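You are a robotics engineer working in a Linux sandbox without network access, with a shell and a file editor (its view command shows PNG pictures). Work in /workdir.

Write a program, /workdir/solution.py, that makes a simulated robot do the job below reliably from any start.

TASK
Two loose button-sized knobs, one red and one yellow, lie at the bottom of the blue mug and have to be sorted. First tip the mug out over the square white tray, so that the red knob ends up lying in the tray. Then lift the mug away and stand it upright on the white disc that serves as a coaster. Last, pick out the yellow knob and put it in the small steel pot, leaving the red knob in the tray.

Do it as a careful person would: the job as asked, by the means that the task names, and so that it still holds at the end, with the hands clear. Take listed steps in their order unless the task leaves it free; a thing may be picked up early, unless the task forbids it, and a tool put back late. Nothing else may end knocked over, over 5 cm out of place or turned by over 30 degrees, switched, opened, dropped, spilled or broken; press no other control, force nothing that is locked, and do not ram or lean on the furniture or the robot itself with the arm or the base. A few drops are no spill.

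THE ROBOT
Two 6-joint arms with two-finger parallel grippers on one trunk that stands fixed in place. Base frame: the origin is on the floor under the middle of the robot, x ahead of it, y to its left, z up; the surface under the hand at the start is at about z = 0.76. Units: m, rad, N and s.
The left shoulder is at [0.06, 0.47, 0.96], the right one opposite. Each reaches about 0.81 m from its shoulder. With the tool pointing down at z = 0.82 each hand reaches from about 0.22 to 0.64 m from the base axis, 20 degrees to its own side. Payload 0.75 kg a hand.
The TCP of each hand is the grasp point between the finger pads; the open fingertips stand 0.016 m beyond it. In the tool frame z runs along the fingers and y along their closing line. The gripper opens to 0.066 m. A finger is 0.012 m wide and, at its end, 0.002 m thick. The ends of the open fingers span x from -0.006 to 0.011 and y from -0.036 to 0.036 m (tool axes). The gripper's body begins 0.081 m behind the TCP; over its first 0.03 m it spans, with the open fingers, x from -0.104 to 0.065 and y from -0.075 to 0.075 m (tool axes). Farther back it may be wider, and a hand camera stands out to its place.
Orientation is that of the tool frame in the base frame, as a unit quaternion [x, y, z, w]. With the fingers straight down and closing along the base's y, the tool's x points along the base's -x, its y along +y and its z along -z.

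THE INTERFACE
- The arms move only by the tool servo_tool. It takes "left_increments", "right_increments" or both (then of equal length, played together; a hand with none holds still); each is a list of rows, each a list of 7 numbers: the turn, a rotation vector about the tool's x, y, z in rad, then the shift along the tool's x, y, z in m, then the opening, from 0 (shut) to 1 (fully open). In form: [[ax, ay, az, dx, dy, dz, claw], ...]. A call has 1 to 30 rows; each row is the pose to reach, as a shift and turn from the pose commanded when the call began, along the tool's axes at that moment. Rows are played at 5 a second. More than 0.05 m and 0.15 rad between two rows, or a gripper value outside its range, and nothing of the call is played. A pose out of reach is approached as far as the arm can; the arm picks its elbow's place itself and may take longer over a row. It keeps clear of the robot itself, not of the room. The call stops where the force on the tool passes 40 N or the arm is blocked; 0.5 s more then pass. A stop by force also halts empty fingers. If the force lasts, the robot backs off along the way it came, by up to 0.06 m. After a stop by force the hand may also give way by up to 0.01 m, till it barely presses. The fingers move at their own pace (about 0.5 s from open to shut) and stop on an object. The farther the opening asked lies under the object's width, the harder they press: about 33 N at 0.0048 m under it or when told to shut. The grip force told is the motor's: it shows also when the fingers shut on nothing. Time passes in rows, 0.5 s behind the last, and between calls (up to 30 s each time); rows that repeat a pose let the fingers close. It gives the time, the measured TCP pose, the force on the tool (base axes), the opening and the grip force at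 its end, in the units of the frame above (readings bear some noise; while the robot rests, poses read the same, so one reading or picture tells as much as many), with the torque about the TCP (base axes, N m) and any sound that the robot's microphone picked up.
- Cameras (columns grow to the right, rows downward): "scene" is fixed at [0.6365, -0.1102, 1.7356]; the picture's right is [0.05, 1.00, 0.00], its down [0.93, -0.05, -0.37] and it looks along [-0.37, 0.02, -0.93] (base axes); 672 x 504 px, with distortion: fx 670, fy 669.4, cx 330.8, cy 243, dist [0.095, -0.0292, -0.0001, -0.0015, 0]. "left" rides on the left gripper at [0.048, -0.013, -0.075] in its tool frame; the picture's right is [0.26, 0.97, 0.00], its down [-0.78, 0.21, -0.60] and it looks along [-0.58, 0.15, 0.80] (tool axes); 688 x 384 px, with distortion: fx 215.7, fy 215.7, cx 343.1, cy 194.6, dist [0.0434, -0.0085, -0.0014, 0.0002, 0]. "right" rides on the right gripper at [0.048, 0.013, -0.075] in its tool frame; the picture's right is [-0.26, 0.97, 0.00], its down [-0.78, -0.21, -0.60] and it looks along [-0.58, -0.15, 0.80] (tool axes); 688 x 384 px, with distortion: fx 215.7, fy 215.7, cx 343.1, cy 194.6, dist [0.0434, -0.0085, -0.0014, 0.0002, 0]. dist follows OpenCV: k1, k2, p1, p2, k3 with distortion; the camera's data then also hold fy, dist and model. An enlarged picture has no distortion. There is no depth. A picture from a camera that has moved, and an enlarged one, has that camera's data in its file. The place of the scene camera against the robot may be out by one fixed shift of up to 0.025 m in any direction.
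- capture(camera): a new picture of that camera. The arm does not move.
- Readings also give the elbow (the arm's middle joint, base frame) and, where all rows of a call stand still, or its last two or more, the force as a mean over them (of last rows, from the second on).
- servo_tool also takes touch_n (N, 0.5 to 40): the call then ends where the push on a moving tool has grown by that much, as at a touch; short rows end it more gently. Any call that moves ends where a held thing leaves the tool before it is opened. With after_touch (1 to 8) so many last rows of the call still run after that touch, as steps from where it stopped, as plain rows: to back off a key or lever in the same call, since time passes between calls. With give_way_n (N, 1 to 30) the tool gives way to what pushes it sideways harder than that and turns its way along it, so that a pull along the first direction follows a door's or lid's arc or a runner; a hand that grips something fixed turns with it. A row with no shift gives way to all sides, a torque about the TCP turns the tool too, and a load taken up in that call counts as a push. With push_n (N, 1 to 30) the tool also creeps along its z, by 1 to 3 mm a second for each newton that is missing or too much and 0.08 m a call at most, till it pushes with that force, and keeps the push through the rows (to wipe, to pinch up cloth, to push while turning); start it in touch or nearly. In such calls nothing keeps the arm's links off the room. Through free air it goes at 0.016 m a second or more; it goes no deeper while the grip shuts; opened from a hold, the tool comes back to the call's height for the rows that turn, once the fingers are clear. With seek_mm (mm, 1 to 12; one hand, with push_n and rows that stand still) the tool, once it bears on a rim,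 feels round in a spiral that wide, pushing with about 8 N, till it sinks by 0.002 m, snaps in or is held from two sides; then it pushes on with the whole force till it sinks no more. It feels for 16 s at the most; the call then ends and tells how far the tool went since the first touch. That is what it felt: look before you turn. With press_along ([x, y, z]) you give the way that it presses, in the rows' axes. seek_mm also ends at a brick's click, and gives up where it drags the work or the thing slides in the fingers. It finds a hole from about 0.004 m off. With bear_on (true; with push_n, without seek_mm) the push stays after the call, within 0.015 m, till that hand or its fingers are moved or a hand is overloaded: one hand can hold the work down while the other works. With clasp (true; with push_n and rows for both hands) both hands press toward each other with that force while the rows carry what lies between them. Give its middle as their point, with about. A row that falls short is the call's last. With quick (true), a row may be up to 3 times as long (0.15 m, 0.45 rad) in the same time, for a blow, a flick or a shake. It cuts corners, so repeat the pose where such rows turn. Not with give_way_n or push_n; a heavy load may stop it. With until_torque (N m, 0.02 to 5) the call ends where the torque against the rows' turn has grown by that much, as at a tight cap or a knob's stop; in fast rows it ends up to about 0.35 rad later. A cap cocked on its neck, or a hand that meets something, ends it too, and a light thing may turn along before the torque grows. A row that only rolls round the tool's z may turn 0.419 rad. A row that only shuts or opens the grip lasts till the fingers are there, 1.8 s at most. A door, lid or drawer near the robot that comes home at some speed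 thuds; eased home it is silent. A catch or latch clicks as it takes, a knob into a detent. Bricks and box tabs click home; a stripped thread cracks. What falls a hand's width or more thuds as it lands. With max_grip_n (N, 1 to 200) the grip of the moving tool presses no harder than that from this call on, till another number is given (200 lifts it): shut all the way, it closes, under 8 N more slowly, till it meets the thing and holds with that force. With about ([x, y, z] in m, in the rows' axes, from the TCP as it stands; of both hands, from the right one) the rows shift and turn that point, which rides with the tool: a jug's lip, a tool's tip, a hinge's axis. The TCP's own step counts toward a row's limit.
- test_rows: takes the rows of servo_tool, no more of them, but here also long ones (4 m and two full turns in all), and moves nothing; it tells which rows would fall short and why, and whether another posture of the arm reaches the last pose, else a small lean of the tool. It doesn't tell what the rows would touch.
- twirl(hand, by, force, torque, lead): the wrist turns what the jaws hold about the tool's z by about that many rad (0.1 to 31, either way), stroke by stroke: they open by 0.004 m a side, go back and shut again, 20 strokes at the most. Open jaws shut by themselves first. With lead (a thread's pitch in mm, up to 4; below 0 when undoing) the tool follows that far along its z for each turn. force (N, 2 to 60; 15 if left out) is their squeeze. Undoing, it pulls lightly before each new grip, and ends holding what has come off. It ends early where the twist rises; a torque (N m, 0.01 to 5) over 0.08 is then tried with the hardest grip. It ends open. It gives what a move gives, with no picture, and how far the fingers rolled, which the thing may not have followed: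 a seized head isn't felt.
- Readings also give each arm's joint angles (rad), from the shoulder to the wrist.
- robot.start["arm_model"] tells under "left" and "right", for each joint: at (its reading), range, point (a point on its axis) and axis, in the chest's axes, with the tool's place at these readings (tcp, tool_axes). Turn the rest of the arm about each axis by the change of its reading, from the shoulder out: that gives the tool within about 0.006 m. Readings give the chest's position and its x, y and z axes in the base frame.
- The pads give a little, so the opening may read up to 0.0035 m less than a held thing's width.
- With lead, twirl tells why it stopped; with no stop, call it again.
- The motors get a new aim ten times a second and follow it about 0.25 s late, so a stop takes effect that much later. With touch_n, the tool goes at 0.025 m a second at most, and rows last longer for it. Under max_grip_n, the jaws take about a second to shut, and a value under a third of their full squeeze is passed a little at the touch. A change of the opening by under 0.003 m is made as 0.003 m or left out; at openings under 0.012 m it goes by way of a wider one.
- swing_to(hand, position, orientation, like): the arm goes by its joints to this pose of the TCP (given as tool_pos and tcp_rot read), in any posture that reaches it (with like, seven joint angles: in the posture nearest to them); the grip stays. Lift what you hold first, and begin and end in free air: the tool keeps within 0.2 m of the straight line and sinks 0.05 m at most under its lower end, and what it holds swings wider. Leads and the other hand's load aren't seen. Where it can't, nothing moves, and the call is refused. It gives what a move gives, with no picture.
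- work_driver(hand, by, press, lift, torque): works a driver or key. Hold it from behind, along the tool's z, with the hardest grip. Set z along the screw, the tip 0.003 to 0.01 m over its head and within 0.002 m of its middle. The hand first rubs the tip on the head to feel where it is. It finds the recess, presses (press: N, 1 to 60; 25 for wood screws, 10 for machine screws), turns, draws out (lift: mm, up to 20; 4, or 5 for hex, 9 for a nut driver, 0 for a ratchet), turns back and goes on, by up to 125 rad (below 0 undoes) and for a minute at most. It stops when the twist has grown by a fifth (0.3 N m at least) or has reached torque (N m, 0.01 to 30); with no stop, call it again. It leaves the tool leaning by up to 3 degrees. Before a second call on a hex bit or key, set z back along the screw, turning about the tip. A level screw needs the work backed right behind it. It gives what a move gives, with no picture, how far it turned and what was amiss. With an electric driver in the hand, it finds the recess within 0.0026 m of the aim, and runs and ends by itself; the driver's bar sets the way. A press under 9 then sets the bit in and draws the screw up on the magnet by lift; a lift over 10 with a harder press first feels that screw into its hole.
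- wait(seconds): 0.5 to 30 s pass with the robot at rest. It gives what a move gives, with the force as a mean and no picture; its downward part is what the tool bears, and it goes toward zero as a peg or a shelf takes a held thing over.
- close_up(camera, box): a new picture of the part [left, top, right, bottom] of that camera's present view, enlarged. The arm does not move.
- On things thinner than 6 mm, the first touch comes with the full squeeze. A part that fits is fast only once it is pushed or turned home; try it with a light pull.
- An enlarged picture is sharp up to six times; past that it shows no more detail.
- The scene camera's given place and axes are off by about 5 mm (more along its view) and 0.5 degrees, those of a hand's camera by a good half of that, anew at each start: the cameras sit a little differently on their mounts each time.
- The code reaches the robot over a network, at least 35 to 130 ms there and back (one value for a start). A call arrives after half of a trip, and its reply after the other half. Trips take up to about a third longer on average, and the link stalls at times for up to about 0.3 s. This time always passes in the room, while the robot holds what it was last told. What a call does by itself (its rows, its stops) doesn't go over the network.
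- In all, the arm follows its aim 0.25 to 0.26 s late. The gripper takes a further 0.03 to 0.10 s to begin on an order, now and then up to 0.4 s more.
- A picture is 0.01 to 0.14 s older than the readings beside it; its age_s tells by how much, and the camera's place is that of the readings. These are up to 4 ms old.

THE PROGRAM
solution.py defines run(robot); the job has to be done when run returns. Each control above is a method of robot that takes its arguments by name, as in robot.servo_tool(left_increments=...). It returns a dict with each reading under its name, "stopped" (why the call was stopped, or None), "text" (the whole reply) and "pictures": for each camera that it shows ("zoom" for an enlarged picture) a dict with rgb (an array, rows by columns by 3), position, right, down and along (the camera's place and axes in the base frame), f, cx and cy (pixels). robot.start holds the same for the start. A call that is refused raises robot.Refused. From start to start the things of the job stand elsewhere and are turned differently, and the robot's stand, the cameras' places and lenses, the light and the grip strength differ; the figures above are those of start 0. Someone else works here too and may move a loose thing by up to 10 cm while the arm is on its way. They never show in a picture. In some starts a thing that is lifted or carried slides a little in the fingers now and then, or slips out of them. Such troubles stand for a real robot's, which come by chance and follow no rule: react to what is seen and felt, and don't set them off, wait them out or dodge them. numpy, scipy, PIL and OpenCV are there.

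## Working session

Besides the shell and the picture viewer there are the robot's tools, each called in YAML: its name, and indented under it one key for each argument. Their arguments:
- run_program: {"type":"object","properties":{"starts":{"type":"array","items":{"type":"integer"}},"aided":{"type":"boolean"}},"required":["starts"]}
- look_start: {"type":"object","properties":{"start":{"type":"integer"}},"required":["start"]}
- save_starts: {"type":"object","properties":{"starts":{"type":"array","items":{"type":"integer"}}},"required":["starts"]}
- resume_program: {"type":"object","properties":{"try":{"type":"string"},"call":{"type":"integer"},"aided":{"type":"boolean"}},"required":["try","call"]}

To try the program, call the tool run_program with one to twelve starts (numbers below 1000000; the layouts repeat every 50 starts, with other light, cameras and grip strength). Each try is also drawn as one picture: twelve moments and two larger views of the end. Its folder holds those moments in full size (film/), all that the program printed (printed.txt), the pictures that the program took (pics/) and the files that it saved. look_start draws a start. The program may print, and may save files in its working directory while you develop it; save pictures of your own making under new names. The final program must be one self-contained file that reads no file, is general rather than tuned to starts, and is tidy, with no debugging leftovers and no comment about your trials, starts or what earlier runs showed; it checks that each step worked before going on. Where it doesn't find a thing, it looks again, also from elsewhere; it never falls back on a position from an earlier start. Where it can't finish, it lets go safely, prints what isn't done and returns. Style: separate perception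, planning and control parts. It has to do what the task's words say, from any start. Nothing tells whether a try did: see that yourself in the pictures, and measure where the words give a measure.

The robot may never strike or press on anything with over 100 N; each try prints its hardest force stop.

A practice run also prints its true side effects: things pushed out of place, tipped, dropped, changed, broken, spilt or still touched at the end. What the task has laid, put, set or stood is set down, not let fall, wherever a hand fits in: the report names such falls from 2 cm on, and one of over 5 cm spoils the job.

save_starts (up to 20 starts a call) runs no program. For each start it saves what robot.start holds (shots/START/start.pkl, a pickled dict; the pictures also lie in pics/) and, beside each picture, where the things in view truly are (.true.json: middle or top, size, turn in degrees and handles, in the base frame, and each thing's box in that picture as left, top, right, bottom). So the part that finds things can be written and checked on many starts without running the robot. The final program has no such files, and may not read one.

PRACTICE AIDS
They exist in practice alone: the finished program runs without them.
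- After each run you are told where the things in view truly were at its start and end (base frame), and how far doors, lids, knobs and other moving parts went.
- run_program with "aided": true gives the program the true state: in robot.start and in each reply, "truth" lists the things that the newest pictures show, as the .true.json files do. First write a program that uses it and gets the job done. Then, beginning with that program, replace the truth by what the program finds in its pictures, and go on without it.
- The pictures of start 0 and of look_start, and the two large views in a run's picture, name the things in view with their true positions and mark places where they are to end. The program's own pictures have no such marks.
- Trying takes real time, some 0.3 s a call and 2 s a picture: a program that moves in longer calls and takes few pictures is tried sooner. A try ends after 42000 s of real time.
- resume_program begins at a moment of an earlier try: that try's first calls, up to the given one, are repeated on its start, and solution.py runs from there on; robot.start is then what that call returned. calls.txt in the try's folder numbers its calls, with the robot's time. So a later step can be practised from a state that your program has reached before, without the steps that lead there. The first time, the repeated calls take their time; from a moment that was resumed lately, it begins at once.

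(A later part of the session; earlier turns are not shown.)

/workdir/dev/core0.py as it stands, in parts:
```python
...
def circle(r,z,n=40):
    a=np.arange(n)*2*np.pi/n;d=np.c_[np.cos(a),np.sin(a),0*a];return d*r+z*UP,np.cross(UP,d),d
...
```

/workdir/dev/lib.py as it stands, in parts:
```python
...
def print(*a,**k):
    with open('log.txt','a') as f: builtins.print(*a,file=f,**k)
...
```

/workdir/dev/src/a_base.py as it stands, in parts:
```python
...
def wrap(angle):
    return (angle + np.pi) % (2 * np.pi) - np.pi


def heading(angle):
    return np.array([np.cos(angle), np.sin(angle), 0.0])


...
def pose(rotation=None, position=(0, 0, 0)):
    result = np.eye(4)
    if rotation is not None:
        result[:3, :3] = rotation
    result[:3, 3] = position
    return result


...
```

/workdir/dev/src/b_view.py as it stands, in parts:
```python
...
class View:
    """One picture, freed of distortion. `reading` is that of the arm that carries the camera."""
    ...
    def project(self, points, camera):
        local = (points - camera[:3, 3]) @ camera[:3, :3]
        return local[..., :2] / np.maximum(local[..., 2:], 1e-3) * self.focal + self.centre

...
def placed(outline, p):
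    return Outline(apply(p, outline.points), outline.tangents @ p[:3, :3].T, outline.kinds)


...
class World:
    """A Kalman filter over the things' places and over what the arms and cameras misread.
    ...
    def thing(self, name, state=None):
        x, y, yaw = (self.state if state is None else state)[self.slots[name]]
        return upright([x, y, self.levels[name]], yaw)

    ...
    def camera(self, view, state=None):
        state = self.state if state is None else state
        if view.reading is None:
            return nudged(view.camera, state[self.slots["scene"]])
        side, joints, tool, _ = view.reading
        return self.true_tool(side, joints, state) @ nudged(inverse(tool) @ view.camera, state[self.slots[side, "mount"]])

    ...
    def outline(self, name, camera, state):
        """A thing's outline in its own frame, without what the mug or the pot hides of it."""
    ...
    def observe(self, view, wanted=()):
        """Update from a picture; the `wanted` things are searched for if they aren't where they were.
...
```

```bash
cd /workdir && cat dev/src/a_base.py dev/src/b_view.py
```

```text
"""Tip two knobs out of a mug into a tray, stand the mug on a disc, put the yellow knob in a pot.

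The parts, in order: geometry, perception, planning, control, and the steps of the job.
Units are metres, radians and newtons. A pose is a 4 x 4 matrix in the base frame.
"""
import itertools
from collections import namedtuple

import cv2
import numpy as np
from scipy.spatial.transform import Rotation

# ======================================================================================
# Geometry: the things, poses and the arm
# ======================================================================================

TABLE = 0.76
TRAY_HALF, TRAY_HEIGHT, TRAY_FLOOR, TRAY_INNER = 0.12, 0.03, 0.003, 0.114
DISC_RADIUS, DISC_HEIGHT = 0.06, 0.001
POT_RADIUS, POT_HEIGHT, POT_FLOOR = 0.047, 0.085, 0.007
MUG_RADIUS, MUG_HEIGHT, MUG_WALL = 0.039, 0.095, 0.004
KNOB_RADIUS, KNOB_TOP_RADIUS, KNOB_HEIGHT = 0.01, 0.008, 0.016
# Middle line of the handle in the mug's frame: x toward the handle, z up from the foot.
HANDLE = np.array([[0.043, 0, 0.0775], [0.0495, 0, 0.0804], [0.0595, 0, 0.0763], [0.067, 0, 0.0662],
                   [0.069, 0, 0.054], [0.065, 0, 0.040], [0.056, 0, 0.0256], [0.0446, 0, 0.0166]])

FULL_OPENING = 0.066
UPPER_ARM, ELBOW_KINK, FOREARM, HAND_LENGTH = np.hypot(0.3, 0.06), np.arctan2(0.06, 0.3), 0.3, 0.2
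SHOULDER = {"left": np.array([0.06, 0.47, 0.96]), "right": np.array([0.06, -0.47, 0.96])}
# The left arm counts its waist and both rolls the other way round.
JOINT_SIGNS = {"left": np.array([-1, 1, 1, -1, 1, -1]), "right": np.ones(6)}
TOOL_IN_WRIST = np.array([[0.0, 0, 1], [0, 1, 0], [-1, 0, 0]])

X, Y, Z = np.eye(3)


def unit(v):
    return v / np.maximum(np.linalg.norm(v, axis=-1, keepdims=True), 1e-12)


def wrap(angle):
    return (angle + np.pi) % (2 * np.pi) - np.pi


def heading(angle):
    return np.array([np.cos(angle), np.sin(angle), 0.0])


def bearing(v):
    return np.arctan2(v[1], v[0])


def turn(rotation_vector):
    return cv2.Rodrigues(np.asarray(rotation_vector, float))[0]


def turn_vector(matrix):
    return Rotation.from_matrix(matrix).as_rotvec()


def pose(rotation=None, position=(0, 0, 0)):
    result = np.eye(4)
    if rotation is not None:
        result[:3, :3] = rotation
    result[:3, 3] = position
    return result


def upright(position, yaw=0.0):
    return pose(turn(Z * yaw), position)


def inverse(p):
    return pose(p[:3, :3].T, -p[:3, :3].T @ p[:3, 3])


def apply(p, points):
    return points @ p[:3, :3].T + p[:3, 3]


def shifted(p, shift):
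    return pose(p[:3, :3], p[:3, 3] + shift)


def nudged(p, twist):
    """The pose turned about its own origin and shifted, both along the outer axes."""
    return pose(turn(twist[:3]) @ p[:3, :3], p[:3, 3] + twist[3:])


def twist_between(a, b):
    return np.r_[turn_vector(b[:3, :3] @ a[:3, :3].T), b[:3, 3] - a[:3, 3]]


def between(a, b, step=0.02, angle=0.1):
    """Poses along the straight way from a (left out) to b."""
    twist = twist_between(a, b)
    count = int(max(1, np.ceil(np.linalg.norm(twist[3:]) / step), np.ceil(np.linalg.norm(twist[:3]) / angle)))
    return [nudged(a, twist * k / count) for k in range(1, count + 1)]


def pointing(azimuth, lean):
    """Tool axes for fingers that lean from straight down toward an azimuth, hand camera trailing."""
    return turn(Z * azimuth) @ turn(Y * (np.pi - lean))


def arm_chain(side, joints):
    """The elbow, the wrist and the tool's pose at these joint angles."""
    q = joints * JOINT_SIGNS[side]
    waist = turn(Z * q[0])
    elbow = SHOULDER[side] + UPPER_ARM * (waist @ turn(Y * (q[1] + ELBOW_KINK)))[:, 2]
    forearm = waist @ turn(Y * (q[1] + q[2] - np.pi / 2))
    wrist = elbow + FOREARM * forearm[:, 0]
    axes = forearm @ turn(X * q[3]) @ turn(Y * q[4]) @ turn(X * q[5]) @ TOOL_IN_WRIST
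    return elbow, wrist, pose(axes, wrist + HAND_LENGTH * axes[:, 2])


def tool_at(side, joints):
    return arm_chain(side, joints)[2]


def postures(side, tool):
    """The joint angles, elbow up, that reach a tool pose: none, or one for each bend of the wrist."""
    reach = tool[:3, 3] - HAND_LENGTH * tool[:3, 2] - SHOULDER[side]
    cosine = (reach @ reach - UPPER_ARM ** 2 - FOREARM ** 2) / (2 * UPPER_ARM * FOREARM)
    if abs(cosine) > 1:
        return []
    bend, waist = np.arccos(cosine), bearing(reach)
    lean = np.arctan2(np.hypot(*reach[:2]), reach[2]) - np.arctan2(FOREARM * np.sin(bend), UPPER_ARM + FOREARM * cosine)
    w = (turn(Z * waist) @ turn(Y * (lean + bend - np.pi / 2))).T @ tool[:3, :3] @ TOOL_IN_WRIST.T
    return [JOINT_SIGNS[side] * [waist, lean - ELBOW_KINK, bend + ELBOW_KINK, np.arctan2(s * w[1, 0], -s * w[2, 0]),
                                 s * np.arccos(np.clip(w[0, 0], -1, 1)), np.arctan2(s * w[0, 1], s * w[0, 2])]
            for s in (1, -1)]


def ring(radius, height, count):
    """Points of a level circle, anticlockwise, and their tangents."""
    angles = np.arange(count) * 2 * np.pi / count
    outward = np.c_[np.cos(angles), np.sin(angles), np.zeros(count)]
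    return radius * outward + height * Z, np.cross(Z, outward)


class Failure(Exception):
    """A step can't be carried out."""


# ======================================================================================
# Perception: pictures, outlines of the things, and a filter that also calibrates the arms
# ======================================================================================

# Kinds of edge, each named after what lies on its inner side. LINE is an edge of either sense.
LIGHT, BLUE, DARK, LINE = range(4)
# Cross-sections of a finger: place along the tool's z, half width, thickness.
FINGER = [(0.016, 0.005, 0.002), (-0.01, 0.011, 0.010), (-0.036, 0.019, 0.019), (-0.048, 0.028, 0.022)]

Reading = namedtuple("Reading", "side joints tool width")
Outline = namedtuple("Outline", "points tangents kinds")


def finger_corners(width, sign, sections=FINGER, margin=0.0):
    return np.array([[x, sign * (width / 2 + y), z + margin] for z, half, thick in sections
                     for x in (-half - margin, half + margin) for y in (-margin, thick + margin)])


class View:
    """One picture, freed of distortion. `reading` is that of the arm that carries the camera."""

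    def __init__(self, picture, reading=None):
        self.reading = reading
        self.focal = np.array([picture["f"], picture.get("fy", picture["f"])])
        self.centre = np.array([picture["cx"], picture["cy"]])
        axes = np.c_[picture["right"], picture["down"], picture["along"]]
        self.camera = pose(Rotation.from_matrix(axes).as_matrix(), picture["position"])
        rgb = picture["rgb"]
        self.size = np.array(rgb.shape[1::-1])
        self.clear = np.ones(rgb.shape[:2], np.uint8)
        if "dist" in picture:
            lens = np.array([[self.focal[0], 0, self.centre[0]], [0, self.focal[1], self.centre[1]], [0, 0, 1]])
            maps = cv2.initUndistortRectifyMap(lens, np.array(picture["dist"]), None, lens, rgb.shape[1::-1], cv2.CV_32FC1)
            rgb = cv2.remap(rgb, *maps, cv2.INTER_CUBIC, borderMode=cv2.BORDER_REPLICATE)
            self.clear = cv2.remap(self.clear, *maps, cv2.INTER_NEAREST)
        self.frame = self.clear.copy()
        self.rgb = cv2.GaussianBlur(rgb.astype(np.float32), (0, 0), 0.7)
        light = self.rgb.mean(axis=2) / 255
        blue = (self.rgb[..., 2] - self.rgb[..., 0]) / (self.rgb.sum(axis=2) + 40)
        self.channels = {LIGHT: light, BLUE: blue, DARK: -light, LINE: np.log(light + 0.08) / 3}
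        if reading is not None:
            for sign in (1, -1):
                for sections in (FINGER[:3], [(-0.048, 0.026, 0.048), (-0.072, 0.026, 0.048)]):
                    self.hide(apply(reading.tool, finger_corners(reading.width, sign, sections, 0.0025)), self.camera)

    def project(self, points, camera):
        local = (points - camera[:3, 3]) @ camera[:3, :3]
        return local[..., :2] / np.maximum(local[..., 2:], 1e-3) * self.focal + self.centre

    def ray(self, pixel, camera):
        return camera[:3, :3] @ np.r_[(pixel - self.centre) / self.focal, 1]

    def on_level(self, pixel, camera, height):
        """Where the ray through a pixel meets a level plane."""
        ray = self.ray(pixel, camera)
        return camera[:3, 3] + ray * (height - camera[2, 3]) / ray[2]

    def hide(self, points, camera):
        """Leave out of all searches what the convex body round these points covers."""
        corners = np.clip(self.project(points, camera), -2e4, 2e4).astype(np.int32)
        cv2.fillConvexPoly(self.clear, cv2.convexHull(corners), 0)

    @staticmethod
    def sample(image, pixels):
        grid = np.clip(pixels, -1e4, 1e4).astype(np.float32).reshape(len(pixels), -1, 2)
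        smooth = cv2.INTER_NEAREST if image.dtype == np.uint8 else cv2.INTER_LINEAR
        return cv2.remap(image, grid[..., 0], grid[..., 1], smooth).reshape(pixels.shape[:-1] + image.shape[2:])

    def normals(self, points, tangents, camera):
        """The pixels of outline points and the outward normals there."""
        pixels = self.project(points, camera)
        along = unit(self.project(points + 1e-4 * tangents, camera) - pixels)
        return pixels, along[..., ::-1] * [-1, 1]

    def edges(self, outline, camera, reach):
        """Search across an outline for its edges: their pixels, normals, which were found, which could be seen."""
        pixels, normals = self.normals(outline.points, outline.tangents, camera)
        steps = np.arange(-reach - 1, reach + 1.01, 0.5)
        probes = pixels[:, None] + steps[:, None] * normals[:, None]
        sideways = (normals[:, ::-1] * [1, -1])[:, None]
        profile, free = np.zeros(probes.shape[:2]), np.zeros(probes.shape[:2], bool)
        for kind in np.unique(outline.kinds):
            rows = outline.kinds == kind
            profile[rows] = np.mean([self.sample(self.channels[kind], probes[rows] + k * sideways[rows])
                                     for k in (-1.5, 0, 1.5)], axis=0)
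            free[rows] = self.sample(self.frame if kind == DARK else self.clear, probes[rows]) > 0
        inner, outer, steps = profile[:, :-4], profile[:, 4:], steps[2:-2]
        drop = (inner - outer) * (free[:, :-4] & free[:, 4:])
        drop[outline.kinds == LINE] = np.abs(drop[outline.kinds == LINE])
        # A white thing's border leads from bright to dark, unlike the shadings within it.
        beyond = np.minimum(outer, np.pad(outer[:, 3:], ((0, 0), (0, 3)), mode="edge"))
        merit = np.where((outline.kinds == LIGHT)[:, None], drop * inner / (np.abs(beyond) + 0.08), drop)
        chosen = (merit * np.exp(-0.5 * (steps / reach) ** 2)).argmax(axis=1)
        peak = (drop * (np.abs(np.arange(len(steps)) - chosen[:, None]) <= 3)).argmax(axis=1).clip(1, len(steps) - 2)
        before, top, after = (drop[np.arange(len(peak)), peak + k] for k in (-1, 0, 1))
        offset = steps[peak] + 0.5 * np.clip(0.5 * (before - after) / np.minimum(before - 2 * top + after, -1e-6), -1, 1)
        middle = free.shape[1] // 2
        visible = free[:, middle - 4] & free[:, middle + 4]
        return pixels + offset[:, None] * normals, normals, visible & (top > 0.035) & (before > 0) & (after > 0), visible


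def outline_of(*parts):
    """Join parts given as (points, tangents, kind). Seen from the camera, outlines run anticlockwise."""
    return Outline(np.vstack([p[0] for p in parts]), np.vstack([np.broadcast_to(p[1], p[0].shape) for p in parts]),
                   np.concatenate([np.full(len(p[0]), p[2]) for p in parts]))


def placed(outline, p):
    return Outline(apply(p, outline.points), outline.tangents @ p[:3, :3].T, outline.kinds)


def flanks(eye, radius, heights, kind):
    """The two straight sides of a standing cylinder as seen from the eye."""
    distance = np.hypot(*eye[:2])
    if distance < 1.3 * radius:
        return []
    spread = np.arccos(radius / distance)
    return [(radius * heading(bearing(eye) + s * spread) + heights[:, None] * Z, s * Z, kind) for s in (1, -1)]


def behind_cylinder(points, eye, radius, height):
    """Which points a standing cylinder hides, or shows itself behind."""
    ray = points - eye
    a, b = (ray[:, :2] ** 2).sum(axis=1) + 1e-12, ray[:, :2] @ eye[:2]
    square = b ** 2 - a * (eye[:2] @ eye[:2] - radius ** 2)
    root = np.sqrt(np.maximum(square, 0))
    levels = eye[2] + ray[:, 2] * np.array([(-b - root) / a, (-b + root) / a])
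    return (square > 0) & (levels.min(axis=0) < height) & (levels.max(axis=0) > 0)


def tray_outline(eye):
    along = np.linspace(-0.104, 0.104, 18)[:, None]
    sides = [heading(k * np.pi / 2) for k in range(4)]
    return outline_of(*[(TRAY_HALF * d + along * np.cross(Z, d) + TRAY_HEIGHT * Z, np.cross(Z, d), LIGHT) for d in sides])


def disc_outline(eye):
    return outline_of((*ring(DISC_RADIUS, DISC_HEIGHT, 32), LIGHT))


def pot_outline(eye):
    floor, tangents = ring(POT_RADIUS - 0.003, POT_FLOOR, 24)
    at_rim = floor + (eye - floor) * (POT_HEIGHT - POT_FLOOR) / (eye[2] - POT_FLOOR)
    shows = np.hypot(*at_rim[:, :2].T) < POT_RADIUS - 0.004
    return outline_of((*ring(POT_RADIUS - 0.0005, POT_HEIGHT, 36), LINE), (floor[shows], tangents[shows], LIGHT))


def mug_body_outline(eye):
    rim, tangents = ring(MUG_RADIUS - MUG_WALL / 2, MUG_HEIGHT, 32)
    parts = flanks(eye, MUG_RADIUS, np.linspace(0.01, 0.088, 9), BLUE)
    if eye[2] > MUG_HEIGHT + 0.015:
        parts.append((rim, tangents, LIGHT))
    else:
        near = (eye - rim)[:, :2] @ eye[:2] < eye[:2] @ eye[:2] - MUG_RADIUS * np.hypot(*eye[:2]) / 2
        parts.append((rim[near] - 0.001 * Z + 0.002 * unit(rim[near] * [1, 1, 0]), -tangents[near], BLUE))
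    foot, tangents = ring(MUG_RADIUS - 0.001, 0.002, 24)
    faces = (unit(foot * [1, 1, 0]) * unit((eye - foot) * [1, 1, 0])).sum(axis=1) > 0.3
    return outline_of(*parts, (foot[faces], tangents[faces], BLUE))


def handle_outline(eye):
    """Both sides of the handle's tube, where the mug's body is not in line with them."""
    middle, tangents = (HANDLE[1:] + HANDLE[:-1]) / 2, unit(np.diff(HANDLE, axis=0))
    middle, tangents = np.vstack([middle, HANDLE[1:-1]]), np.vstack([tangents, unit(HANDLE[2:] - HANDLE[:-2])])
    across = unit(np.cross(tangents, eye - middle))
    half = np.hypot(0.0065 * across[:, 1], 0.0045 * np.hypot(across[:, 0], across[:, 2]))[:, None]
    parts = []
    for s in (1, -1):
        points = middle + s * half * across
        shows = ~behind_cylinder(points, eye, MUG_RADIUS + 0.002, MUG_HEIGHT + 0.002)
        parts.append((points[shows], s * tangents[shows], BLUE))
    return outline_of(*parts)


def mug_outline(eye):
    return Outline(*(np.concatenate(pair) for pair in zip(mug_body_outline(eye), handle_outline(eye))))


def finger_outline(width):
    """The edges of the fingers that border the gap between them, in the tool's frame."""
    parts = []
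    for sign in (1, -1):
        (z0, half0, _), (z1, half1, _) = FINGER[0], FINGER[2]
        a, b = np.array([-half0, sign * width / 2, z0]), np.array([-half1, sign * width / 2, z1])
        parts.append((a + np.linspace(0.05, 0.8, 8)[:, None] * (b - a), sign * unit(b - a), DARK))
    return outline_of(*parts)


OUTLINES = {"tray": tray_outline, "disc": disc_outline, "pot": pot_outline, "mug": mug_outline}
RADII = {"tray": TRAY_HALF, "disc": DISC_RADIUS, "pot": POT_RADIUS, "mug": MUG_RADIUS}
# The part of the table that the arms can work on: x, then y.
WORKSPACE = ((0.2, 0.62), (-0.55, 0.55))


def match(view, camera, outline, shifts, slack):
    """How well an outline fits the picture at each of many shifts, if it may be off by `slack` metres."""
    points = outline.points + shifts[:, None]
    pixels, normals = view.normals(points, outline.tangents, camera)
    distance = np.linalg.norm(points.mean(axis=1) - camera[:3, 3], axis=1)
    across = normals * np.maximum(slack * view.focal[0] / distance, 1.5)[:, None, None]
    scores = np.zeros(points.shape[:2])
    for kind in np.unique(outline.kinds):
        at, step = pixels[:, outline.kinds == kind], across[:, outline.kinds == kind]
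        inner, outer = (view.sample(view.channels[kind], at + s * step) for s in (-1, 1))
        if kind == LIGHT:
            score = np.log((inner + 0.08) / (outer + 0.08)).clip(-0.8, 0.8) / 0.8 * (inner / 0.5).clip(0, 1)
        elif kind == BLUE:
            score = ((inner - outer) / 0.25).clip(-1, 1) * ((inner + 0.02) / 0.12).clip(0, 1)
        else:
            middle = view.sample(view.channels[kind], at)
            score = ((np.abs(middle - inner) + np.abs(middle - outer)) / 0.15).clip(0, 1)
        scores[:, outline.kinds == kind] = score * view.sample(view.clear, at - step) * view.sample(view.clear, at + step)
    return scores.mean(axis=1)


def candidates(view, camera, name, level, count=4):
    """The likeliest places of a thing on the table, best first, as (x, y, yaw)."""
    step, cell = (0.01, 0.14) if name == "tray" else (0.003 if name == "pot" else 0.005, 0.09)
    axis = np.arange(-cell / 2, cell / 2, step)
    shifts = np.array([(x, y, 0) for x in axis for y in axis])
    shape = mug_body_outline if name == "mug" else OUTLINES[name]
    found = []
    for x, y in itertools.product(*(np.arange(low + cell / 2, high + cell / 2, cell) for low, high in WORKSPACE)):
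        for yaw in np.arange(12) * np.pi / 24 if name == "tray" else [0.0]:
            place = upright([x, y, level], yaw)
            scores = match(view, camera, placed(shape(apply(inverse(place), camera[:3, 3])), place), shifts, step)
            found.append((scores.max(), np.r_[shifts[scores.argmax(), :2] + [x, y], yaw]))
    best = []
    for score, place in sorted(found, key=lambda item: -item[0]):
        if score > 0.15 and len(best) < count and all(np.hypot(*(place - other)[:2]) > 0.03 for other in best):
            best.append(place)
    return best


def handle_direction(view, camera, foot):
    """The yaw at which the handle stands out from the mug, or None if it doesn't show."""
    yaws, scores = np.arange(120) * np.pi / 60, []
    for yaw in yaws:
        place = upright(foot, yaw)
        outline = placed(handle_outline(apply(inverse(place), camera[:3, 3])), place)
        shows = len(outline.points)
        scores.append(shows * match(view, camera, outline, np.zeros((1, 3)), 0.004)[0] if shows else 0)
    return yaws[np.argmax(scores)] if max(scores) > 4 else None


def solve(residuals, start, information, prior, scale, free):
    """Robust Gauss-Newton under a Gaussian prior. Only the entries `free` enter the residuals."""
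    state = start.copy()
    for _ in range(3):
        errors = residuals(state)
        slopes = np.zeros((len(errors), len(state)))
        for index in free:
            probe = state.copy()
            probe[index] += 1e-6
            slopes[:, index] = (residuals(probe) - errors) / 1e-6
        weighted = slopes / (1 + (errors / scale) ** 2)[:, None] ** 2 / World.EDGE_NOISE ** 2
        total = information + weighted.T @ slopes
        state -= np.linalg.solve(total, weighted.T @ errors + information @ (state - prior))
    return state, total


class World:
    """A Kalman filter over the things' places and over what the arms and cameras misread.

    Each arm has joint offsets, a shift of its foot, a misplacement of its camera, and a `drift`:
    the rest of its error, which holds only near the posture in which it was seen.
    """

    EDGE_NOISE = 1.5
    DRIFT = np.r_[np.full(3, 0.006), np.full(3, 0.002)]
    UNKNOWN = np.array([0.05, 0.05, 0.5])

    def __init__(self):
        spreads = {"scene": np.r_[np.full(3, 0.01), np.full(3, 0.015)], **{name: self.UNKNOWN for name in OUTLINES}}
        for side in SHOULDER:
            spreads[side, "joints"] = np.array([0.02, 0.015, 0.015, 0.05, 0.035, 0.05])
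            spreads[side, "foot"] = np.full(3, 0.003)
            spreads[side, "mount"] = np.r_[np.full(3, 0.005), np.full(3, 0.0015)]
            spreads[side, "drift"] = self.DRIFT
        ends = np.cumsum([len(s) for s in spreads.values()])
        self.slots = {key: np.arange(end - len(s), end) for (key, s), end in zip(spreads.items(), ends)}
        self.state = np.zeros(ends[-1])
        self.covariance = np.diag(np.concatenate(list(spreads.values())) ** 2)
        self.levels = dict.fromkeys(OUTLINES, TABLE)
        self.known = set()
        self.handle_known = False
        self.seen_from = {side: np.zeros(6) for side in SHOULDER}

    # ---- what the estimate says ----

    def thing(self, name, state=None):
        x, y, yaw = (self.state if state is None else state)[self.slots[name]]
        return upright([x, y, self.levels[name]], yaw)

    def place(self, name):
        return self.thing(name)[:3, 3]

    def drift_share(self, side, joints):
        return np.exp(-(np.linalg.norm(joints - self.seen_from[side]) / 1.0) ** 2)

    def true_tool(self, side, joints, state=None):
        state = self.state if state is None else state
        tool = shifted(tool_at(side, joints + state[self.slots[side, "joints"]]), state[self.slots[side, "foot"]])
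        return nudged(tool, self.drift_share(side, joints) * state[self.slots[side, "drift"]])

    def joints_for(self, side, tool, near):
        """The joint readings, nearest to `near`, at which the tool truly has this pose; None if out of reach."""
        offsets = self.state[self.slots[side, "joints"]]
        joints = near
        for _ in range(2):
            drift = self.drift_share(side, joints) * self.state[self.slots[side, "drift"]]
            options = postures(side, shifted(nudged(tool, -drift), -self.state[self.slots[side, "foot"]]))
            if not options:
                return None
            joints = min((near + wrap(q - offsets - near) for q in options), key=lambda q: np.abs(q - near).sum())
        return joints

    def camera(self, view, state=None):
        state = self.state if state is None else state
        if view.reading is None:
            return nudged(view.camera, state[self.slots["scene"]])
        side, joints, tool, _ = view.reading
        return self.true_tool(side, joints, state) @ nudged(inverse(tool) @ view.camera, state[self.slots[side, "mount"]])

    # ---- changing the estimate ----

    def assume(self, name, place, spread=UNKNOWN):
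        """Put a thing at (x, y, yaw), forgetting all that was known of it."""
        slots = self.slots[name]
        self.state[slots] = place
        self.covariance[slots, :] = self.covariance[:, slots] = 0
        self.covariance[slots, slots] = np.square(spread)
        self.known.add(name)

    def age(self, view):
        """Let the drift fade with the change of posture, and allow that the things have crept."""
        for name in self.known:
            self.covariance[self.slots[name], self.slots[name]] += np.square([0.001, 0.001, 0.008])
        if view.reading is not None:
            side, joints = view.reading[:2]
            slots, share = self.slots[side, "drift"], self.drift_share(side, joints)
            self.state[slots] *= share
            self.covariance[slots, :] *= share
            self.covariance[:, slots] *= share
            self.covariance[slots, slots] += (1.02 - share ** 2) * self.DRIFT ** 2
            self.seen_from[side] = joints

    def outline(self, name, camera, state):
        """A thing's outline in its own frame, without what the mug or the pot hides of it."""
        place = self.thing(name, state)
        shape = mug_body_outline if name == "mug" and not self.handle_known else OUTLINES[name]
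        outline = shape(apply(inverse(place), camera[:3, 3]))
        shows = np.ones(len(outline.points), bool)
        for other, height in (("mug", MUG_HEIGHT), ("pot", POT_HEIGHT)):
            if other != name and other in self.known:
                foot = self.thing(other, state)[:3, 3]
                points, eye = apply(place, outline.points) - foot, camera[:3, 3] - foot
                farther = np.hypot(*(points - eye)[:, :2].T) > np.hypot(*eye[:2]) - RADII[other]
                shows &= ~(farther & behind_cylinder(points, eye, RADII[other] + 0.004, height + 0.004))
        return Outline(*(part[shows] for part in outline))

    def fit(self, view, names, reaches):
        """Fit things to a picture without keeping the result: state, covariance, and each one's support."""
        keys = ["scene"] if view.reading is None else [(view.reading.side, k) for k in ("joints", "foot", "mount", "drift")]
        free = np.concatenate([self.slots[key] for key in keys + list(names)])
        information, state = np.linalg.inv(self.covariance), self.state
        for reach in reaches:
            camera, matches = self.camera(view, state), {}
            for name in names:
                outline = self.outline(name, camera, state)
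                pixels, normals, found, visible = view.edges(placed(outline, self.thing(name, state)), camera, reach)
                matches[name] = outline.points[found], pixels[found], normals[found], visible.sum()

            def errors(trial):
                eye = self.camera(view, trial)
                return [((view.project(apply(self.thing(name, trial), points), eye) - pixels) * normals).sum(axis=1)
                        for name, (points, pixels, normals, _) in matches.items()]

            state, total = solve(lambda trial: np.concatenate(errors(trial)), state, information, self.state, reach / 1.5, free)
        support = {name: ((np.abs(error) < 0.4 * reaches[-1]).sum(), matches[name][3]) for name, error in zip(names, errors(state))}
        return state, np.linalg.inv(total), support

    def reaches(self, view, name, slack):
        """Search widths in pixels, narrowing from `slack` metres."""
        scale = view.focal[0] / np.linalg.norm(self.place(name) - view.camera[:3, 3])
        return np.round(np.geomspace(max(5, slack * scale), max(3, 0.003 * scale), 4))

    def surprise(self, state):
        change = state - self.state
        return change @ np.linalg.solve(self.covariance, change)

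    def try_fit(self, view, name, slack):
        """Keep the fit of one thing if enough of its outline is borne out. Tells whether it was."""
        state, covariance, support = self.fit(view, [name], self.reaches(view, name, slack))
        borne_out, visible = support[name]
        good = borne_out >= max(16, 0.7 * visible) and self.surprise(state) < 25
        if good:
            self.state, self.covariance = state, covariance
        return good

    def plausible(self, name, place):
        """Whether a thing can stand there: only the mug may stand on the tray or the disc."""
        others = [other for other in self.known - {name} if {name, other} not in ({"mug", "tray"}, {"mug", "disc"})]
        return all(np.hypot(*(place[:2] - self.place(other)[:2])) > 0.75 * (RADII[name] + RADII[other]) for other in others)

    def search(self, view, name):
        """Look for a thing all over the table."""
        before = self.state.copy(), self.covariance.copy(), set(self.known), self.handle_known
        for place in candidates(view, self.camera(view), name, self.levels[name]):
            if self.plausible(name, place):
                self.assume(name, place)
                self.handle_known &= name != "mug"
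                if self.try_fit(view, name, 0.015):
                    return True
                self.state, self.covariance, self.known, self.handle_known = before[0].copy(), before[1].copy(), set(before[2]), before[3]
        return False

    def find_handle(self, view):
        """Turn the mug to where its handle shows."""
        yaw = handle_direction(view, self.camera(view), self.place("mug"))
        slot = self.slots["mug"][2]
        if yaw is not None and not (self.handle_known and abs(wrap(yaw - self.state[slot])) < 0.15):
            self.covariance[slot, :] = self.covariance[:, slot] = 0
            self.state[slot], self.covariance[slot, slot] = yaw, 0.1 ** 2
            self.handle_known = True
            self.try_fit(view, "mug", 0.005)
        return yaw is not None

    def observe(self, view, wanted=()):
        """Update from a picture; the `wanted` things are searched for if they aren't where they were.

        Returns the names of what was seen; "handle" counts as a thing of its own.
        """
        self.age(view)
        seen = set()
        for name in ("tray", "disc", "mug", "pot"):
            if name in self.known and self.try_fit(view, name, 0.012) or name in wanted and self.search(view, name):
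                seen.add(name)
        if "mug" in seen and self.find_handle(view):
            seen.add("handle")
        return seen
```

```bash
cd /workdir && cat dev/lib.py; cat solution.py; nproc; free -g
```

```text
import numpy as np
from scipy.spatial.transform import Rotation as Rot, Slerp
np.set_printoptions(precision=4,suppress=True,linewidth=200)
UP=np.array([0,0,1.])
def rv(v): return Rot.from_rotvec(v).as_matrix()
def lg(R): return Rot.from_matrix(R).as_rotvec()
def hd(a): return np.array([np.cos(a),np.sin(a),0])
def handle_R(a,phi):
    h=hd(a); w=np.cos(phi)*UP+np.sin(phi)*h; x=-(np.sin(phi)*UP-np.cos(phi)*h); z=-w
    return np.c_[x,np.cross(z,x),z]
class Arm:
    def __init__(s,robot,side):
        s.r=robot;s.side=side;s.upd(robot.start);s.CR,s.Cp=s.R.copy(),s.p.copy();s.g=1.
    def upd(s,r):
        s.last=r;s.p=np.array(r[s.side+'_tool_pos']);s.R=Rot.from_quat(r[s.side+'_tcp_rot']).as_matrix();s.q=np.array(r[s.side+'_joint angles'])
        s.w=r[s.side+'_width'];s.f=np.array(r[s.side+'_force'])
    def play(s,poses,g=None,**kw):
        if g is not None: s.g=g
        for i in range(0,len(poses),30):
            ch=poses[i:i+30]
            rows=[[*map(float,lg(s.CR.T@R)),*map(float,s.CR.T@(p-s.Cp)),s.g] for R,p in ch]
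            r=s.r.servo_tool(**{s.side+'_increments':rows},**kw);s.upd(r);s.CR,s.Cp=ch[-1]
            extra=[l for l in r['text'].split('\n') if not l.startswith(('left_','right_','chest','time','right joints allow','left joints allow'))]
            extra=[e for e in extra if not e.startswith('stops so far')]
            if extra: print('   !',extra)
            if 'out of reach' in r['text']: s.CR,s.Cp=s.R.copy(),s.p.copy();break
            if r['stopped']: print('STOP',r['stopped']);s.CR,s.Cp=s.R.copy(),s.p.copy();break
        return r
    def move(s,R,p,g=None,step=0.03,ang=0.12,hold=1,**kw):
        p=np.array(p,float);d=lg(s.CR.T@R);n=int(max(1,np.ceil(np.linalg.norm(p-s.Cp)/step),np.ceil(np.linalg.norm(d)/ang)))
        ps=[(s.CR@rv(d*k/n),s.Cp+(p-s.Cp)*k/n) for k in range(1,n+1)]
        return s.play(ps+[ps[-1]]*hold,g,**kw)
    def settle(s,R,p,n=2):
        for i in range(n):
            s.move(R@s.R.T@s.CR,s.Cp+p-s.p)
    def grip(s,g,**kw): return s.play([(s.CR,s.Cp)]*4,g,**kw)
    def rep(s,tag=''):
        print(tag,'t',s.last['time'],'p',s.p,'lag mm',((s.p-s.Cp)*1e3).round(1),'deg',np.degrees(lg(s.R@s.CR.T)).round(1),'q',s.q.round(2),'w',s.w,'gf',s.last[s.side+'_grasp_force'],'F',s.f)
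def tr(r,name): return [t for t in r['truth'] if t['name']==name and 'centre' in t]
def show(robot,cam='scene',box=None):
    r=robot.capture(camera=cam) if box is None else robot.close_up(camera=cam,box=box)
    for n in('mug','spare knob'):
        for t in tr(r,n): print('      ',n,t['centre'],'yaw',t['yaw'],'tilt',t['tilt'],t['foot_top_z'],t.get('handles',''))
    return r

def Rx(a): return rv([a,0,0])
def Ry(a): return rv([0,a,0])
def Rz(a): return rv([0,0,a])
R0=np.array([[0,0,1],[0,1,0],[-1,0,0.]])
L1=np.hypot(0.3,0.06);OFF=np.arctan2(0.06,0.3)
def fk(side,q):
    m=1 if side=='right' else -1
    sh=np.array([0.06,-0.47*m,0.96]);A=Rz(m*q[0])
    el=sh+A@Ry(q[1]+OFF)@UP*L1
    F=A@Ry(q[1]+q[3]-np.pi/2);wr=el+F[:,0]*0.3
    R=F@Rx(m*q[4])@Ry(q[5])@Rx(m*q[6])@R0
    return R,wr+R[:,2]*0.2,el,wr
def ik(side,R,p,branch=1):
    m=1 if side=='right' else -1
    d=p-0.2*R[:,2]-np.array([0.06,-0.47*m,0.96]);r=np.hypot(d[0],d[1]);D=np.hypot(r,d[2])
    c=(D*D-L1*L1-0.09)/(2*L1*0.3)
    if abs(c)>1: return None
    b=np.arccos(c);q1=np.arctan2(d[1],d[0]);up=np.arctan2(r,d[2])-np.arctan2(0.3*np.sin(b),L1+0.3*np.cos(b))
    q2=up-OFF;q3=b+OFF
    F=Rz(q1)@Ry(q2+q3-np.pi/2);W=F.T@R@R0.T
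    q5=branch*np.arccos(np.clip(W[0,0],-1,1))
    q4=np.arctan2(branch*W[1,0],-branch*W[2,0]);q6=np.arctan2(branch*W[0,1],branch*W[0,2])
    return np.array([m*q1,q2,0,q3,m*q4,q5,m*q6])
def swing(A,R,p,branch=1):
    q=ik(A.side,R,np.array(p),branch)
    r=A.r.swing_to(hand=A.side,position=list(map(float,p)),orientation=list(map(float,Rot.from_matrix(R).as_quat())),like=list(map(float,q)))
    A.upd(r);A.CR,A.Cp=R,np.array(p,float);print('swing',q.round(2),[l for l in r['text'].split('\n') if not l.startswith(('left_','right_','chest','time'))])
import builtins
def print(*a,**k):
    with open('log.txt','a') as f: builtins.print(*a,file=f,**k)
def zoom_at(robot,A,X,half):
    m=1 if A.side=='right' else -1
    al=np.array([-0.577,-0.153*m,0.802]);ri=np.array([-0.256*m,0.9667,0]);Rc=A.R@np.c_[ri,np.cross(al,ri),al];t=A.p+A.R@[0.048,0.013*m,-0.075]
    c=(np.array(X)-t)@Rc;u=343+215.7*c[0]/c[2];v=194+215.7*c[1]/c[2]
    return robot.close_up(camera=A.side,box=[int(max(0,u-half*1.8)),int(max(0,v-half)),int(min(688,u+half*1.8)),int(min(384,v+half))])
import sys,pickle; sys.path.insert(0,'/workdir/dev')
from lib import *
def run(robot):
    A=Arm(robot,'right');L=Arm(robot,'left');log=[]
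    def shot(a):
        w=robot.wait(seconds=0.5);log.append((a.side,w,robot.capture(camera=a.side)))
    for arm,m in((A,-1),(L,1)):
        swing(arm,handle_R(np.pi+0.26*m*-1,np.radians(10)),[0.26,0.22*m,1.15])
    log.append(('scene',None,robot.capture(camera='scene')))
    shot(A);shot(L)
    swing(L,handle_R(np.pi-0.8,np.radians(0)),[0.3,0.3,1.02]);shot(L)
    swing(A,handle_R(np.pi+0.6,np.radians(0)),[0.33,-0.28,1.02]);shot(A)
    pickle.dump(log,open('log.pkl','wb'))
2
               total        used        free      shared  buff/cache   available
Mem:               3           0           3           0           0           3
Swap:              0           0           0
```

```bash
cd /workdir && cat > dev/build.sh <<'EOF'
#!/bin/bash
# concatenate parts
cd /workdir
cat dev/src/*.py > dev/whole.py
if [ "$1" = final ]; then cp dev/whole.py solution.py; fi
EOF
chmod +x dev/build.sh; dev/build.sh
python3 - <<'EOF'
import pickle
log=pickle.load(open('runs/007_start0/log.pkl','rb'))
for s,w,c in log:
    print(s, None if w is None else list(w.keys())[:30], c.keys())
print(log[0][2]['truth'])
print({k:v for k,v in log[1][2]['pictures']['right'].items() if k!='rgb'})
EOF
ls runs/007_start0 runs/007_start0/pics
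```

```text
scene None dict_keys(['stopped', 'text', 'taken', 'truth', 'pictures'])
right ['stopped', 'text', 'time', 'left_tool_pos', 'left_tcp_rot', 'left_force', 'left_mean force', 'left_wrist_torque', 'left_width', 'left_grasp_force', 'left_joint angles', 'left_elbow', 'right_tool_pos', 'right_tcp_rot', 'right_force', 'right_mean force', 'right_wrist_torque', 'right_width', 'right_grasp_force', 'right_joint angles', 'right_elbow', 'chest position', 'chest axes', 'truth', 'pictures'] dict_keys(['stopped', 'text', 'taken', 'truth', 'pictures'])
left ['stopped', 'text', 'time', 'left_tool_pos', 'left_tcp_rot', 'left_force', 'left_mean force', 'left_wrist_torque', 'left_width', 'left_grasp_force', 'left_joint angles', 'left_elbow', 'right_tool_pos', 'right_tcp_rot', 'right_force', 'right_mean force', 'right_wrist_torque', 'right_width', 'right_grasp_force', 'right_joint angles', 'right_elbow', 'chest position', 'chest axes', 'truth', 'pictures'] dict_keys(['stopped', 'text', 'taken', 'truth', 'pictures'])
left ['stopped', 'text', 'time', 'left_tool_pos', 'left_tcp_rot', 'left_force', 'left_mean force', 'left_wrist_torque', 'left_width', 'left_grasp_force', 'left_joint angles', 'left_elbow', 'right_tool_pos', 'right_tcp_rot', 'right_force', 'right_mean force', 'right_wrist_torque', 'right_width', 'right_grasp_force', 'right_joint angles', 'right_elbow', 'chest position', 'chest axes', 'truth', 'pictures'] dict_keys(['stopped', 'text', 'taken', 'truth', 'pictures'])
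right ['stopped', 'text', 'time', 'left_tool_pos', 'left_tcp_rot', 'left_force', 'left_mean force', 'left_wrist_torque', 'left_width', 'left_grasp_force', 'left_joint angles', 'left_elbow', 'right_tool_pos', 'right_tcp_rot', 'right_force', 'right_mean force', 'right_wrist_torque', 'right_width', 'right_grasp_force', 'right_joint angles', 'right_elbow', 'chest position', 'chest axes', 'truth', 'pictures'] dict_keys(['stopped', 'text', 'taken', 'truth', 'pictures'])
[{'name': 'mug', 'centre': [0.455, -0.344, 0.807], 'size': [0.116, 0.078, 0.095], 'yaw': 37.0, 'tilt': 0, 'foot_top_z': [0.76, 0.855], 'handles': [[0.498, -0.312, 0.815]]}, {'name': 'badge tub', 'centre': [0.402, -0.071, 0.775], 'size': [0.24, 0.24, 0.03], 'yaw': -82.0, 'tilt': 0, 'foot_top_z': [0.76, 0.79]}, {'name': 'spare knob', 'centre': [0.432, -0.362, 0.775], 'size': [0.02, 0.02, 0.016], 'yaw': 37.0, 'tilt': 0, 'foot_top_z': [0.767, 0.783]}, {'name': 'badge tub', 'top': [0.402, -0.071, 0.763], 'size': [0.228, 0.228], 'yaw': -82.0}, {'name': 'blank disc', 'centre': [0.48, 0.17, 0.761], 'size': [0.12, 0.12, 0.001], 'yaw': -90.0, 'tilt': 0, 'foot_top_z': [0.76, 0.761]}, {'name': 'spare knob', 'centre': [0.45, -0.348, 0.775], 'size': [0.02, 0.02, 0.016], 'yaw': 37.0, 'tilt': 0, 'foot_top_z': [0.767, 0.783]}, {'name': 'cleaning pot', 'centre': [0.357, 0.151, 0.803], 'size': [0.096, 0.094, 0.085], 'yaw': -101.0, 'tilt': 0, 'foot_top_z': [0.76, 0.845]}]
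{'position': array([ 0.2021, -0.2183,  1.2041]), 'right': array([-0.0044,  0.9999,  0.0138]), 'down': array([ 0.7087, -0.0066,  0.7054]), 'along': array([ 0.7055,  0.0128, -0.7087]), 'f': 215.7, 'cx': 343.1, 'cy': 194.6, 'fy': 215.7, 'dist': array([ 0.0434, -0.0085, -0.0014,  0.0002,  0.    ]), 'model': 'radial', 'age_s': 0.026}
runs/007_start0:
calls.txt
film
film.png
log.pkl
log.txt
pics
printed.txt
solution.py

runs/007_start0/pics:
000_left.json
000_left.png
000_right.json
000_right.png
000_scene.json
000_scene.png
003_scene.json
003_scene.png
005_right.json
005_right.png
007_left.json
007_left.png
010_left.json
010_left.png
014_right.json
014_right.png
```

```bash
cd /workdir && python3 dev/mont.py /tmp/m.png 3 0.7 runs/007_start0/pics/*.png runs/007_start2/pics/*.png; cat dev/mont.py
```

```text
import sys
from PIL import Image
out=sys.argv[1];cols=int(sys.argv[2]);sc=float(sys.argv[3]);fs=sys.argv[4:]
ims=[Image.open(f).convert('RGB') for f in fs];ims=[i.resize((int(i.width*sc),int(i.height*sc)),Image.LANCZOS) for i in ims]
w=max(i.width for i in ims);h=max(i.height for i in ims)
m=Image.new('RGB',(w*cols,h*((len(ims)+cols-1)//cols)))
for k,i in enumerate(ims): m.paste(i,(w*(k%cols),h*(k//cols)))
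m.save(out)
```

```bash
cd /workdir && cat > dev/t_world.py <<'EOF'
import sys,pickle,time; sys.path.insert(0,'/workdir/dev')
from whole import *
np.set_printoptions(precision=4,suppress=True,linewidth=200)
def reading(w,side):
    return Reading(side,np.delete(w[side+'_joint angles'],2),pose(Rotation.from_quat(w[side+'_tcp_rot']).as_matrix(),w[side+'_tool_pos']),w[side+'_width'])
def truths(tr):
    o={}
    for t in tr:
        if 'centre' not in t: continue
        n={'mug':'mug','badge tub':'tray','blank disc':'disc','cleaning pot':'pot'}.get(t['name'])
        if n:
            c=np.array(t['centre'][:2]);y=np.radians(t['yaw'])
            if n=='mug': c=c-0.019*heading(y)[:2]
            o[n]=np.r_[c,y]
    return o
def draw(W,v,seen):
    im=np.ascontiguousarray((v.rgb*(0.6+0.4*v.clear[...,None])).astype(np.uint8));cam=W.camera(v)
    for n in W.known:
        o=placed(W.outline(n,cam,W.state),W.thing(n))
        for p in v.project(o.points,cam):
            if np.abs(p).max()<3000: cv2.circle(im,tuple(int(a) for a in p*16),16,(0,255,0) if n in seen else (255,0,0),-1,cv2.LINE_AA,4)
    return im
def err(W,T):
    s=''
    for n in('tray','disc','pot','mug'):
        if n in W.known and n in T:
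            e=W.state[W.slots[n]]-T[n];a=wrap(e[2]) if n=='mug' else wrap(4*e[2])/4 if n=='tray' else 0
            s+=' %s %5.1f %5.1f'%(n,e[0]*1e3,e[1]*1e3)+(' %5.1f°'%np.degrees(a) if n in('mug','tray') else '')
    return s
if __name__=='__main__':
  for d in sys.argv[1:]:
    log=pickle.load(open(d+'/log.pkl','rb'));T={}
    for s,w,c in log: T={**truths(c['truth']),**T}
    W=World();ims=[];print(d)
    for s,w,c in log:
        t0=time.time();v=View(c['pictures'][s],None if s=='scene' else reading(w,s))
        seen=W.observe(v,[n for n in OUTLINES if n not in W.known])
        print('  %5s %.1fs %-28s'%(s,time.time()-t0,','.join(sorted(seen))),err(W,T))
        ims.append(cv2.resize(draw(W,v,seen),(688,440)))
    while len(ims)%3: ims.append(ims[0]*0)
    cv2.imwrite('/tmp/w_%s.png'%d.split('/')[-1],np.vstack([np.hstack(ims[i:i+3]) for i in range(0,len(ims),3)])[...,::-1])
EOF
python3 dev/t_world.py runs/007_start{0,2,3,5,7,13}
```

```text
runs/007_start0
  scene 1.3s disc,pot,tray                 tray  -4.9  -1.1  -0.4° disc  -3.9  -1.9 pot  -4.6  -0.9
  right 0.3s mug                           tray  -4.9  -1.1  -0.4° disc  -3.9  -1.9 pot  -4.6  -0.9 mug -64.8  15.3 -36.0°
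   left 0.1s                               tray  -4.9  -1.1  -0.4° disc  -3.9  -1.9 pot  -4.6  -0.9 mug -64.8  15.3 -36.0°
   left 0.1s disc,pot,tray                 tray   3.2  -9.3  -0.7° disc   5.3 -10.6 pot   2.6  -7.9 mug -64.8  15.3 -36.0°
  right 0.2s handle,mug,tray               tray -14.3 -11.2  -2.1° disc  -8.0 -14.2 pot  -9.9  -9.5 mug -20.5 -11.1  -0.4°
runs/007_start2
  scene 1.3s disc,pot,tray                 tray  -0.7 -13.4  -0.4° disc   0.8 -14.4 pot   2.5 -14.0
  right 0.4s disc,tray                     tray   3.3  -6.7  -0.4° disc   4.6  -8.0 pot   6.3  -7.7
   left 0.4s disc                          tray   5.4  -6.9  -0.4° disc   7.0  -8.3 pot   8.8  -7.8
   left 0.4s disc                          tray   6.1  -9.1  -0.5° disc   7.9 -11.0 pot   9.7 -10.2
  right 0.4s tray                          tray   7.7  -6.4  -0.5° disc   9.8  -8.3 pot  11.5  -7.6
runs/007_start3
  scene 1.3s disc,pot,tray                 tray  11.9   8.0  -0.2° disc  13.6   6.4 pot  13.5   8.1
  right 0.4s disc,tray                     tray   3.2  -0.8  -0.1° disc   5.3  -1.8 pot   5.0  -0.3
   left 0.4s                               tray   3.2  -0.8  -0.1° disc   5.3  -1.8 pot   5.0  -0.3
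   left 0.4s pot                           tray   3.0   1.5  -0.1° disc   5.2   0.8 pot   4.8   2.3
  right 0.4s tray                          tray   1.4  -0.6   0.1° disc   3.2  -1.3 pot   3.0   0.3
runs/007_start5
  scene 1.4s disc,pot,tray                 tray   9.6  -2.8   0.1° disc  11.1  -3.8 pot  10.8  -4.1
  right 0.4s tray                          tray  14.1  13.2  -0.1° disc  16.1  12.4 pot  15.7  11.9
   left 0.4s disc,pot                      tray   7.9   4.5  -0.0° disc  10.1   3.1 pot   7.7   2.7
   left 0.4s disc                          tray   4.8   3.3   0.0° disc   6.4   2.0 pot   4.4   1.3
  right 0.5s                               tray   4.8   3.3   0.0° disc   6.4   2.0 pot   4.4   1.3
runs/007_start7
  scene 1.4s disc,pot,tray                 tray   2.6 -14.0  -0.2° disc   3.0 -15.7 pot   3.8 -15.5
  right 0.4s disc,pot,tray                 tray   1.3  -0.8  -0.4° disc   3.1  -1.9 pot   2.7  -2.0
   left 0.5s tray                          tray  -7.1  -0.8   0.2° disc  -7.2  -1.5 pot  -8.3  -2.1
   left 0.4s disc,pot,tray                 tray   0.8   1.9  -0.3° disc   4.3   0.8 pot   3.7   2.4
  right 0.4s tray                          tray   4.0   1.7  -0.4° disc   6.3   0.8 pot   5.2   2.1
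runs/007_start13
  scene 1.4s disc,pot,tray                 tray  -4.6   4.0   0.3° disc  -5.4   3.2 pot  -6.3   2.0
  right 0.4s disc                          tray  -3.8  11.5   0.3° disc  -4.6  10.9 pot  -5.6   9.6
   left 0.4s disc,handle,mug,tray          tray  -6.4  13.8   0.5° disc  -5.7  16.0 pot  -7.7  13.5 mug  -7.2  16.5   1.9°
   left 0.2s disc,pot,tray                 tray   2.6   5.9   0.5° disc   3.3   7.1 pot   1.8   6.0 mug   2.0   7.5   1.6°
  right 0.2s tray                          tray  -0.5   5.4   0.0° disc   1.4   6.4 pot   0.5   6.0 mug  -2.0   7.3   1.4°
```

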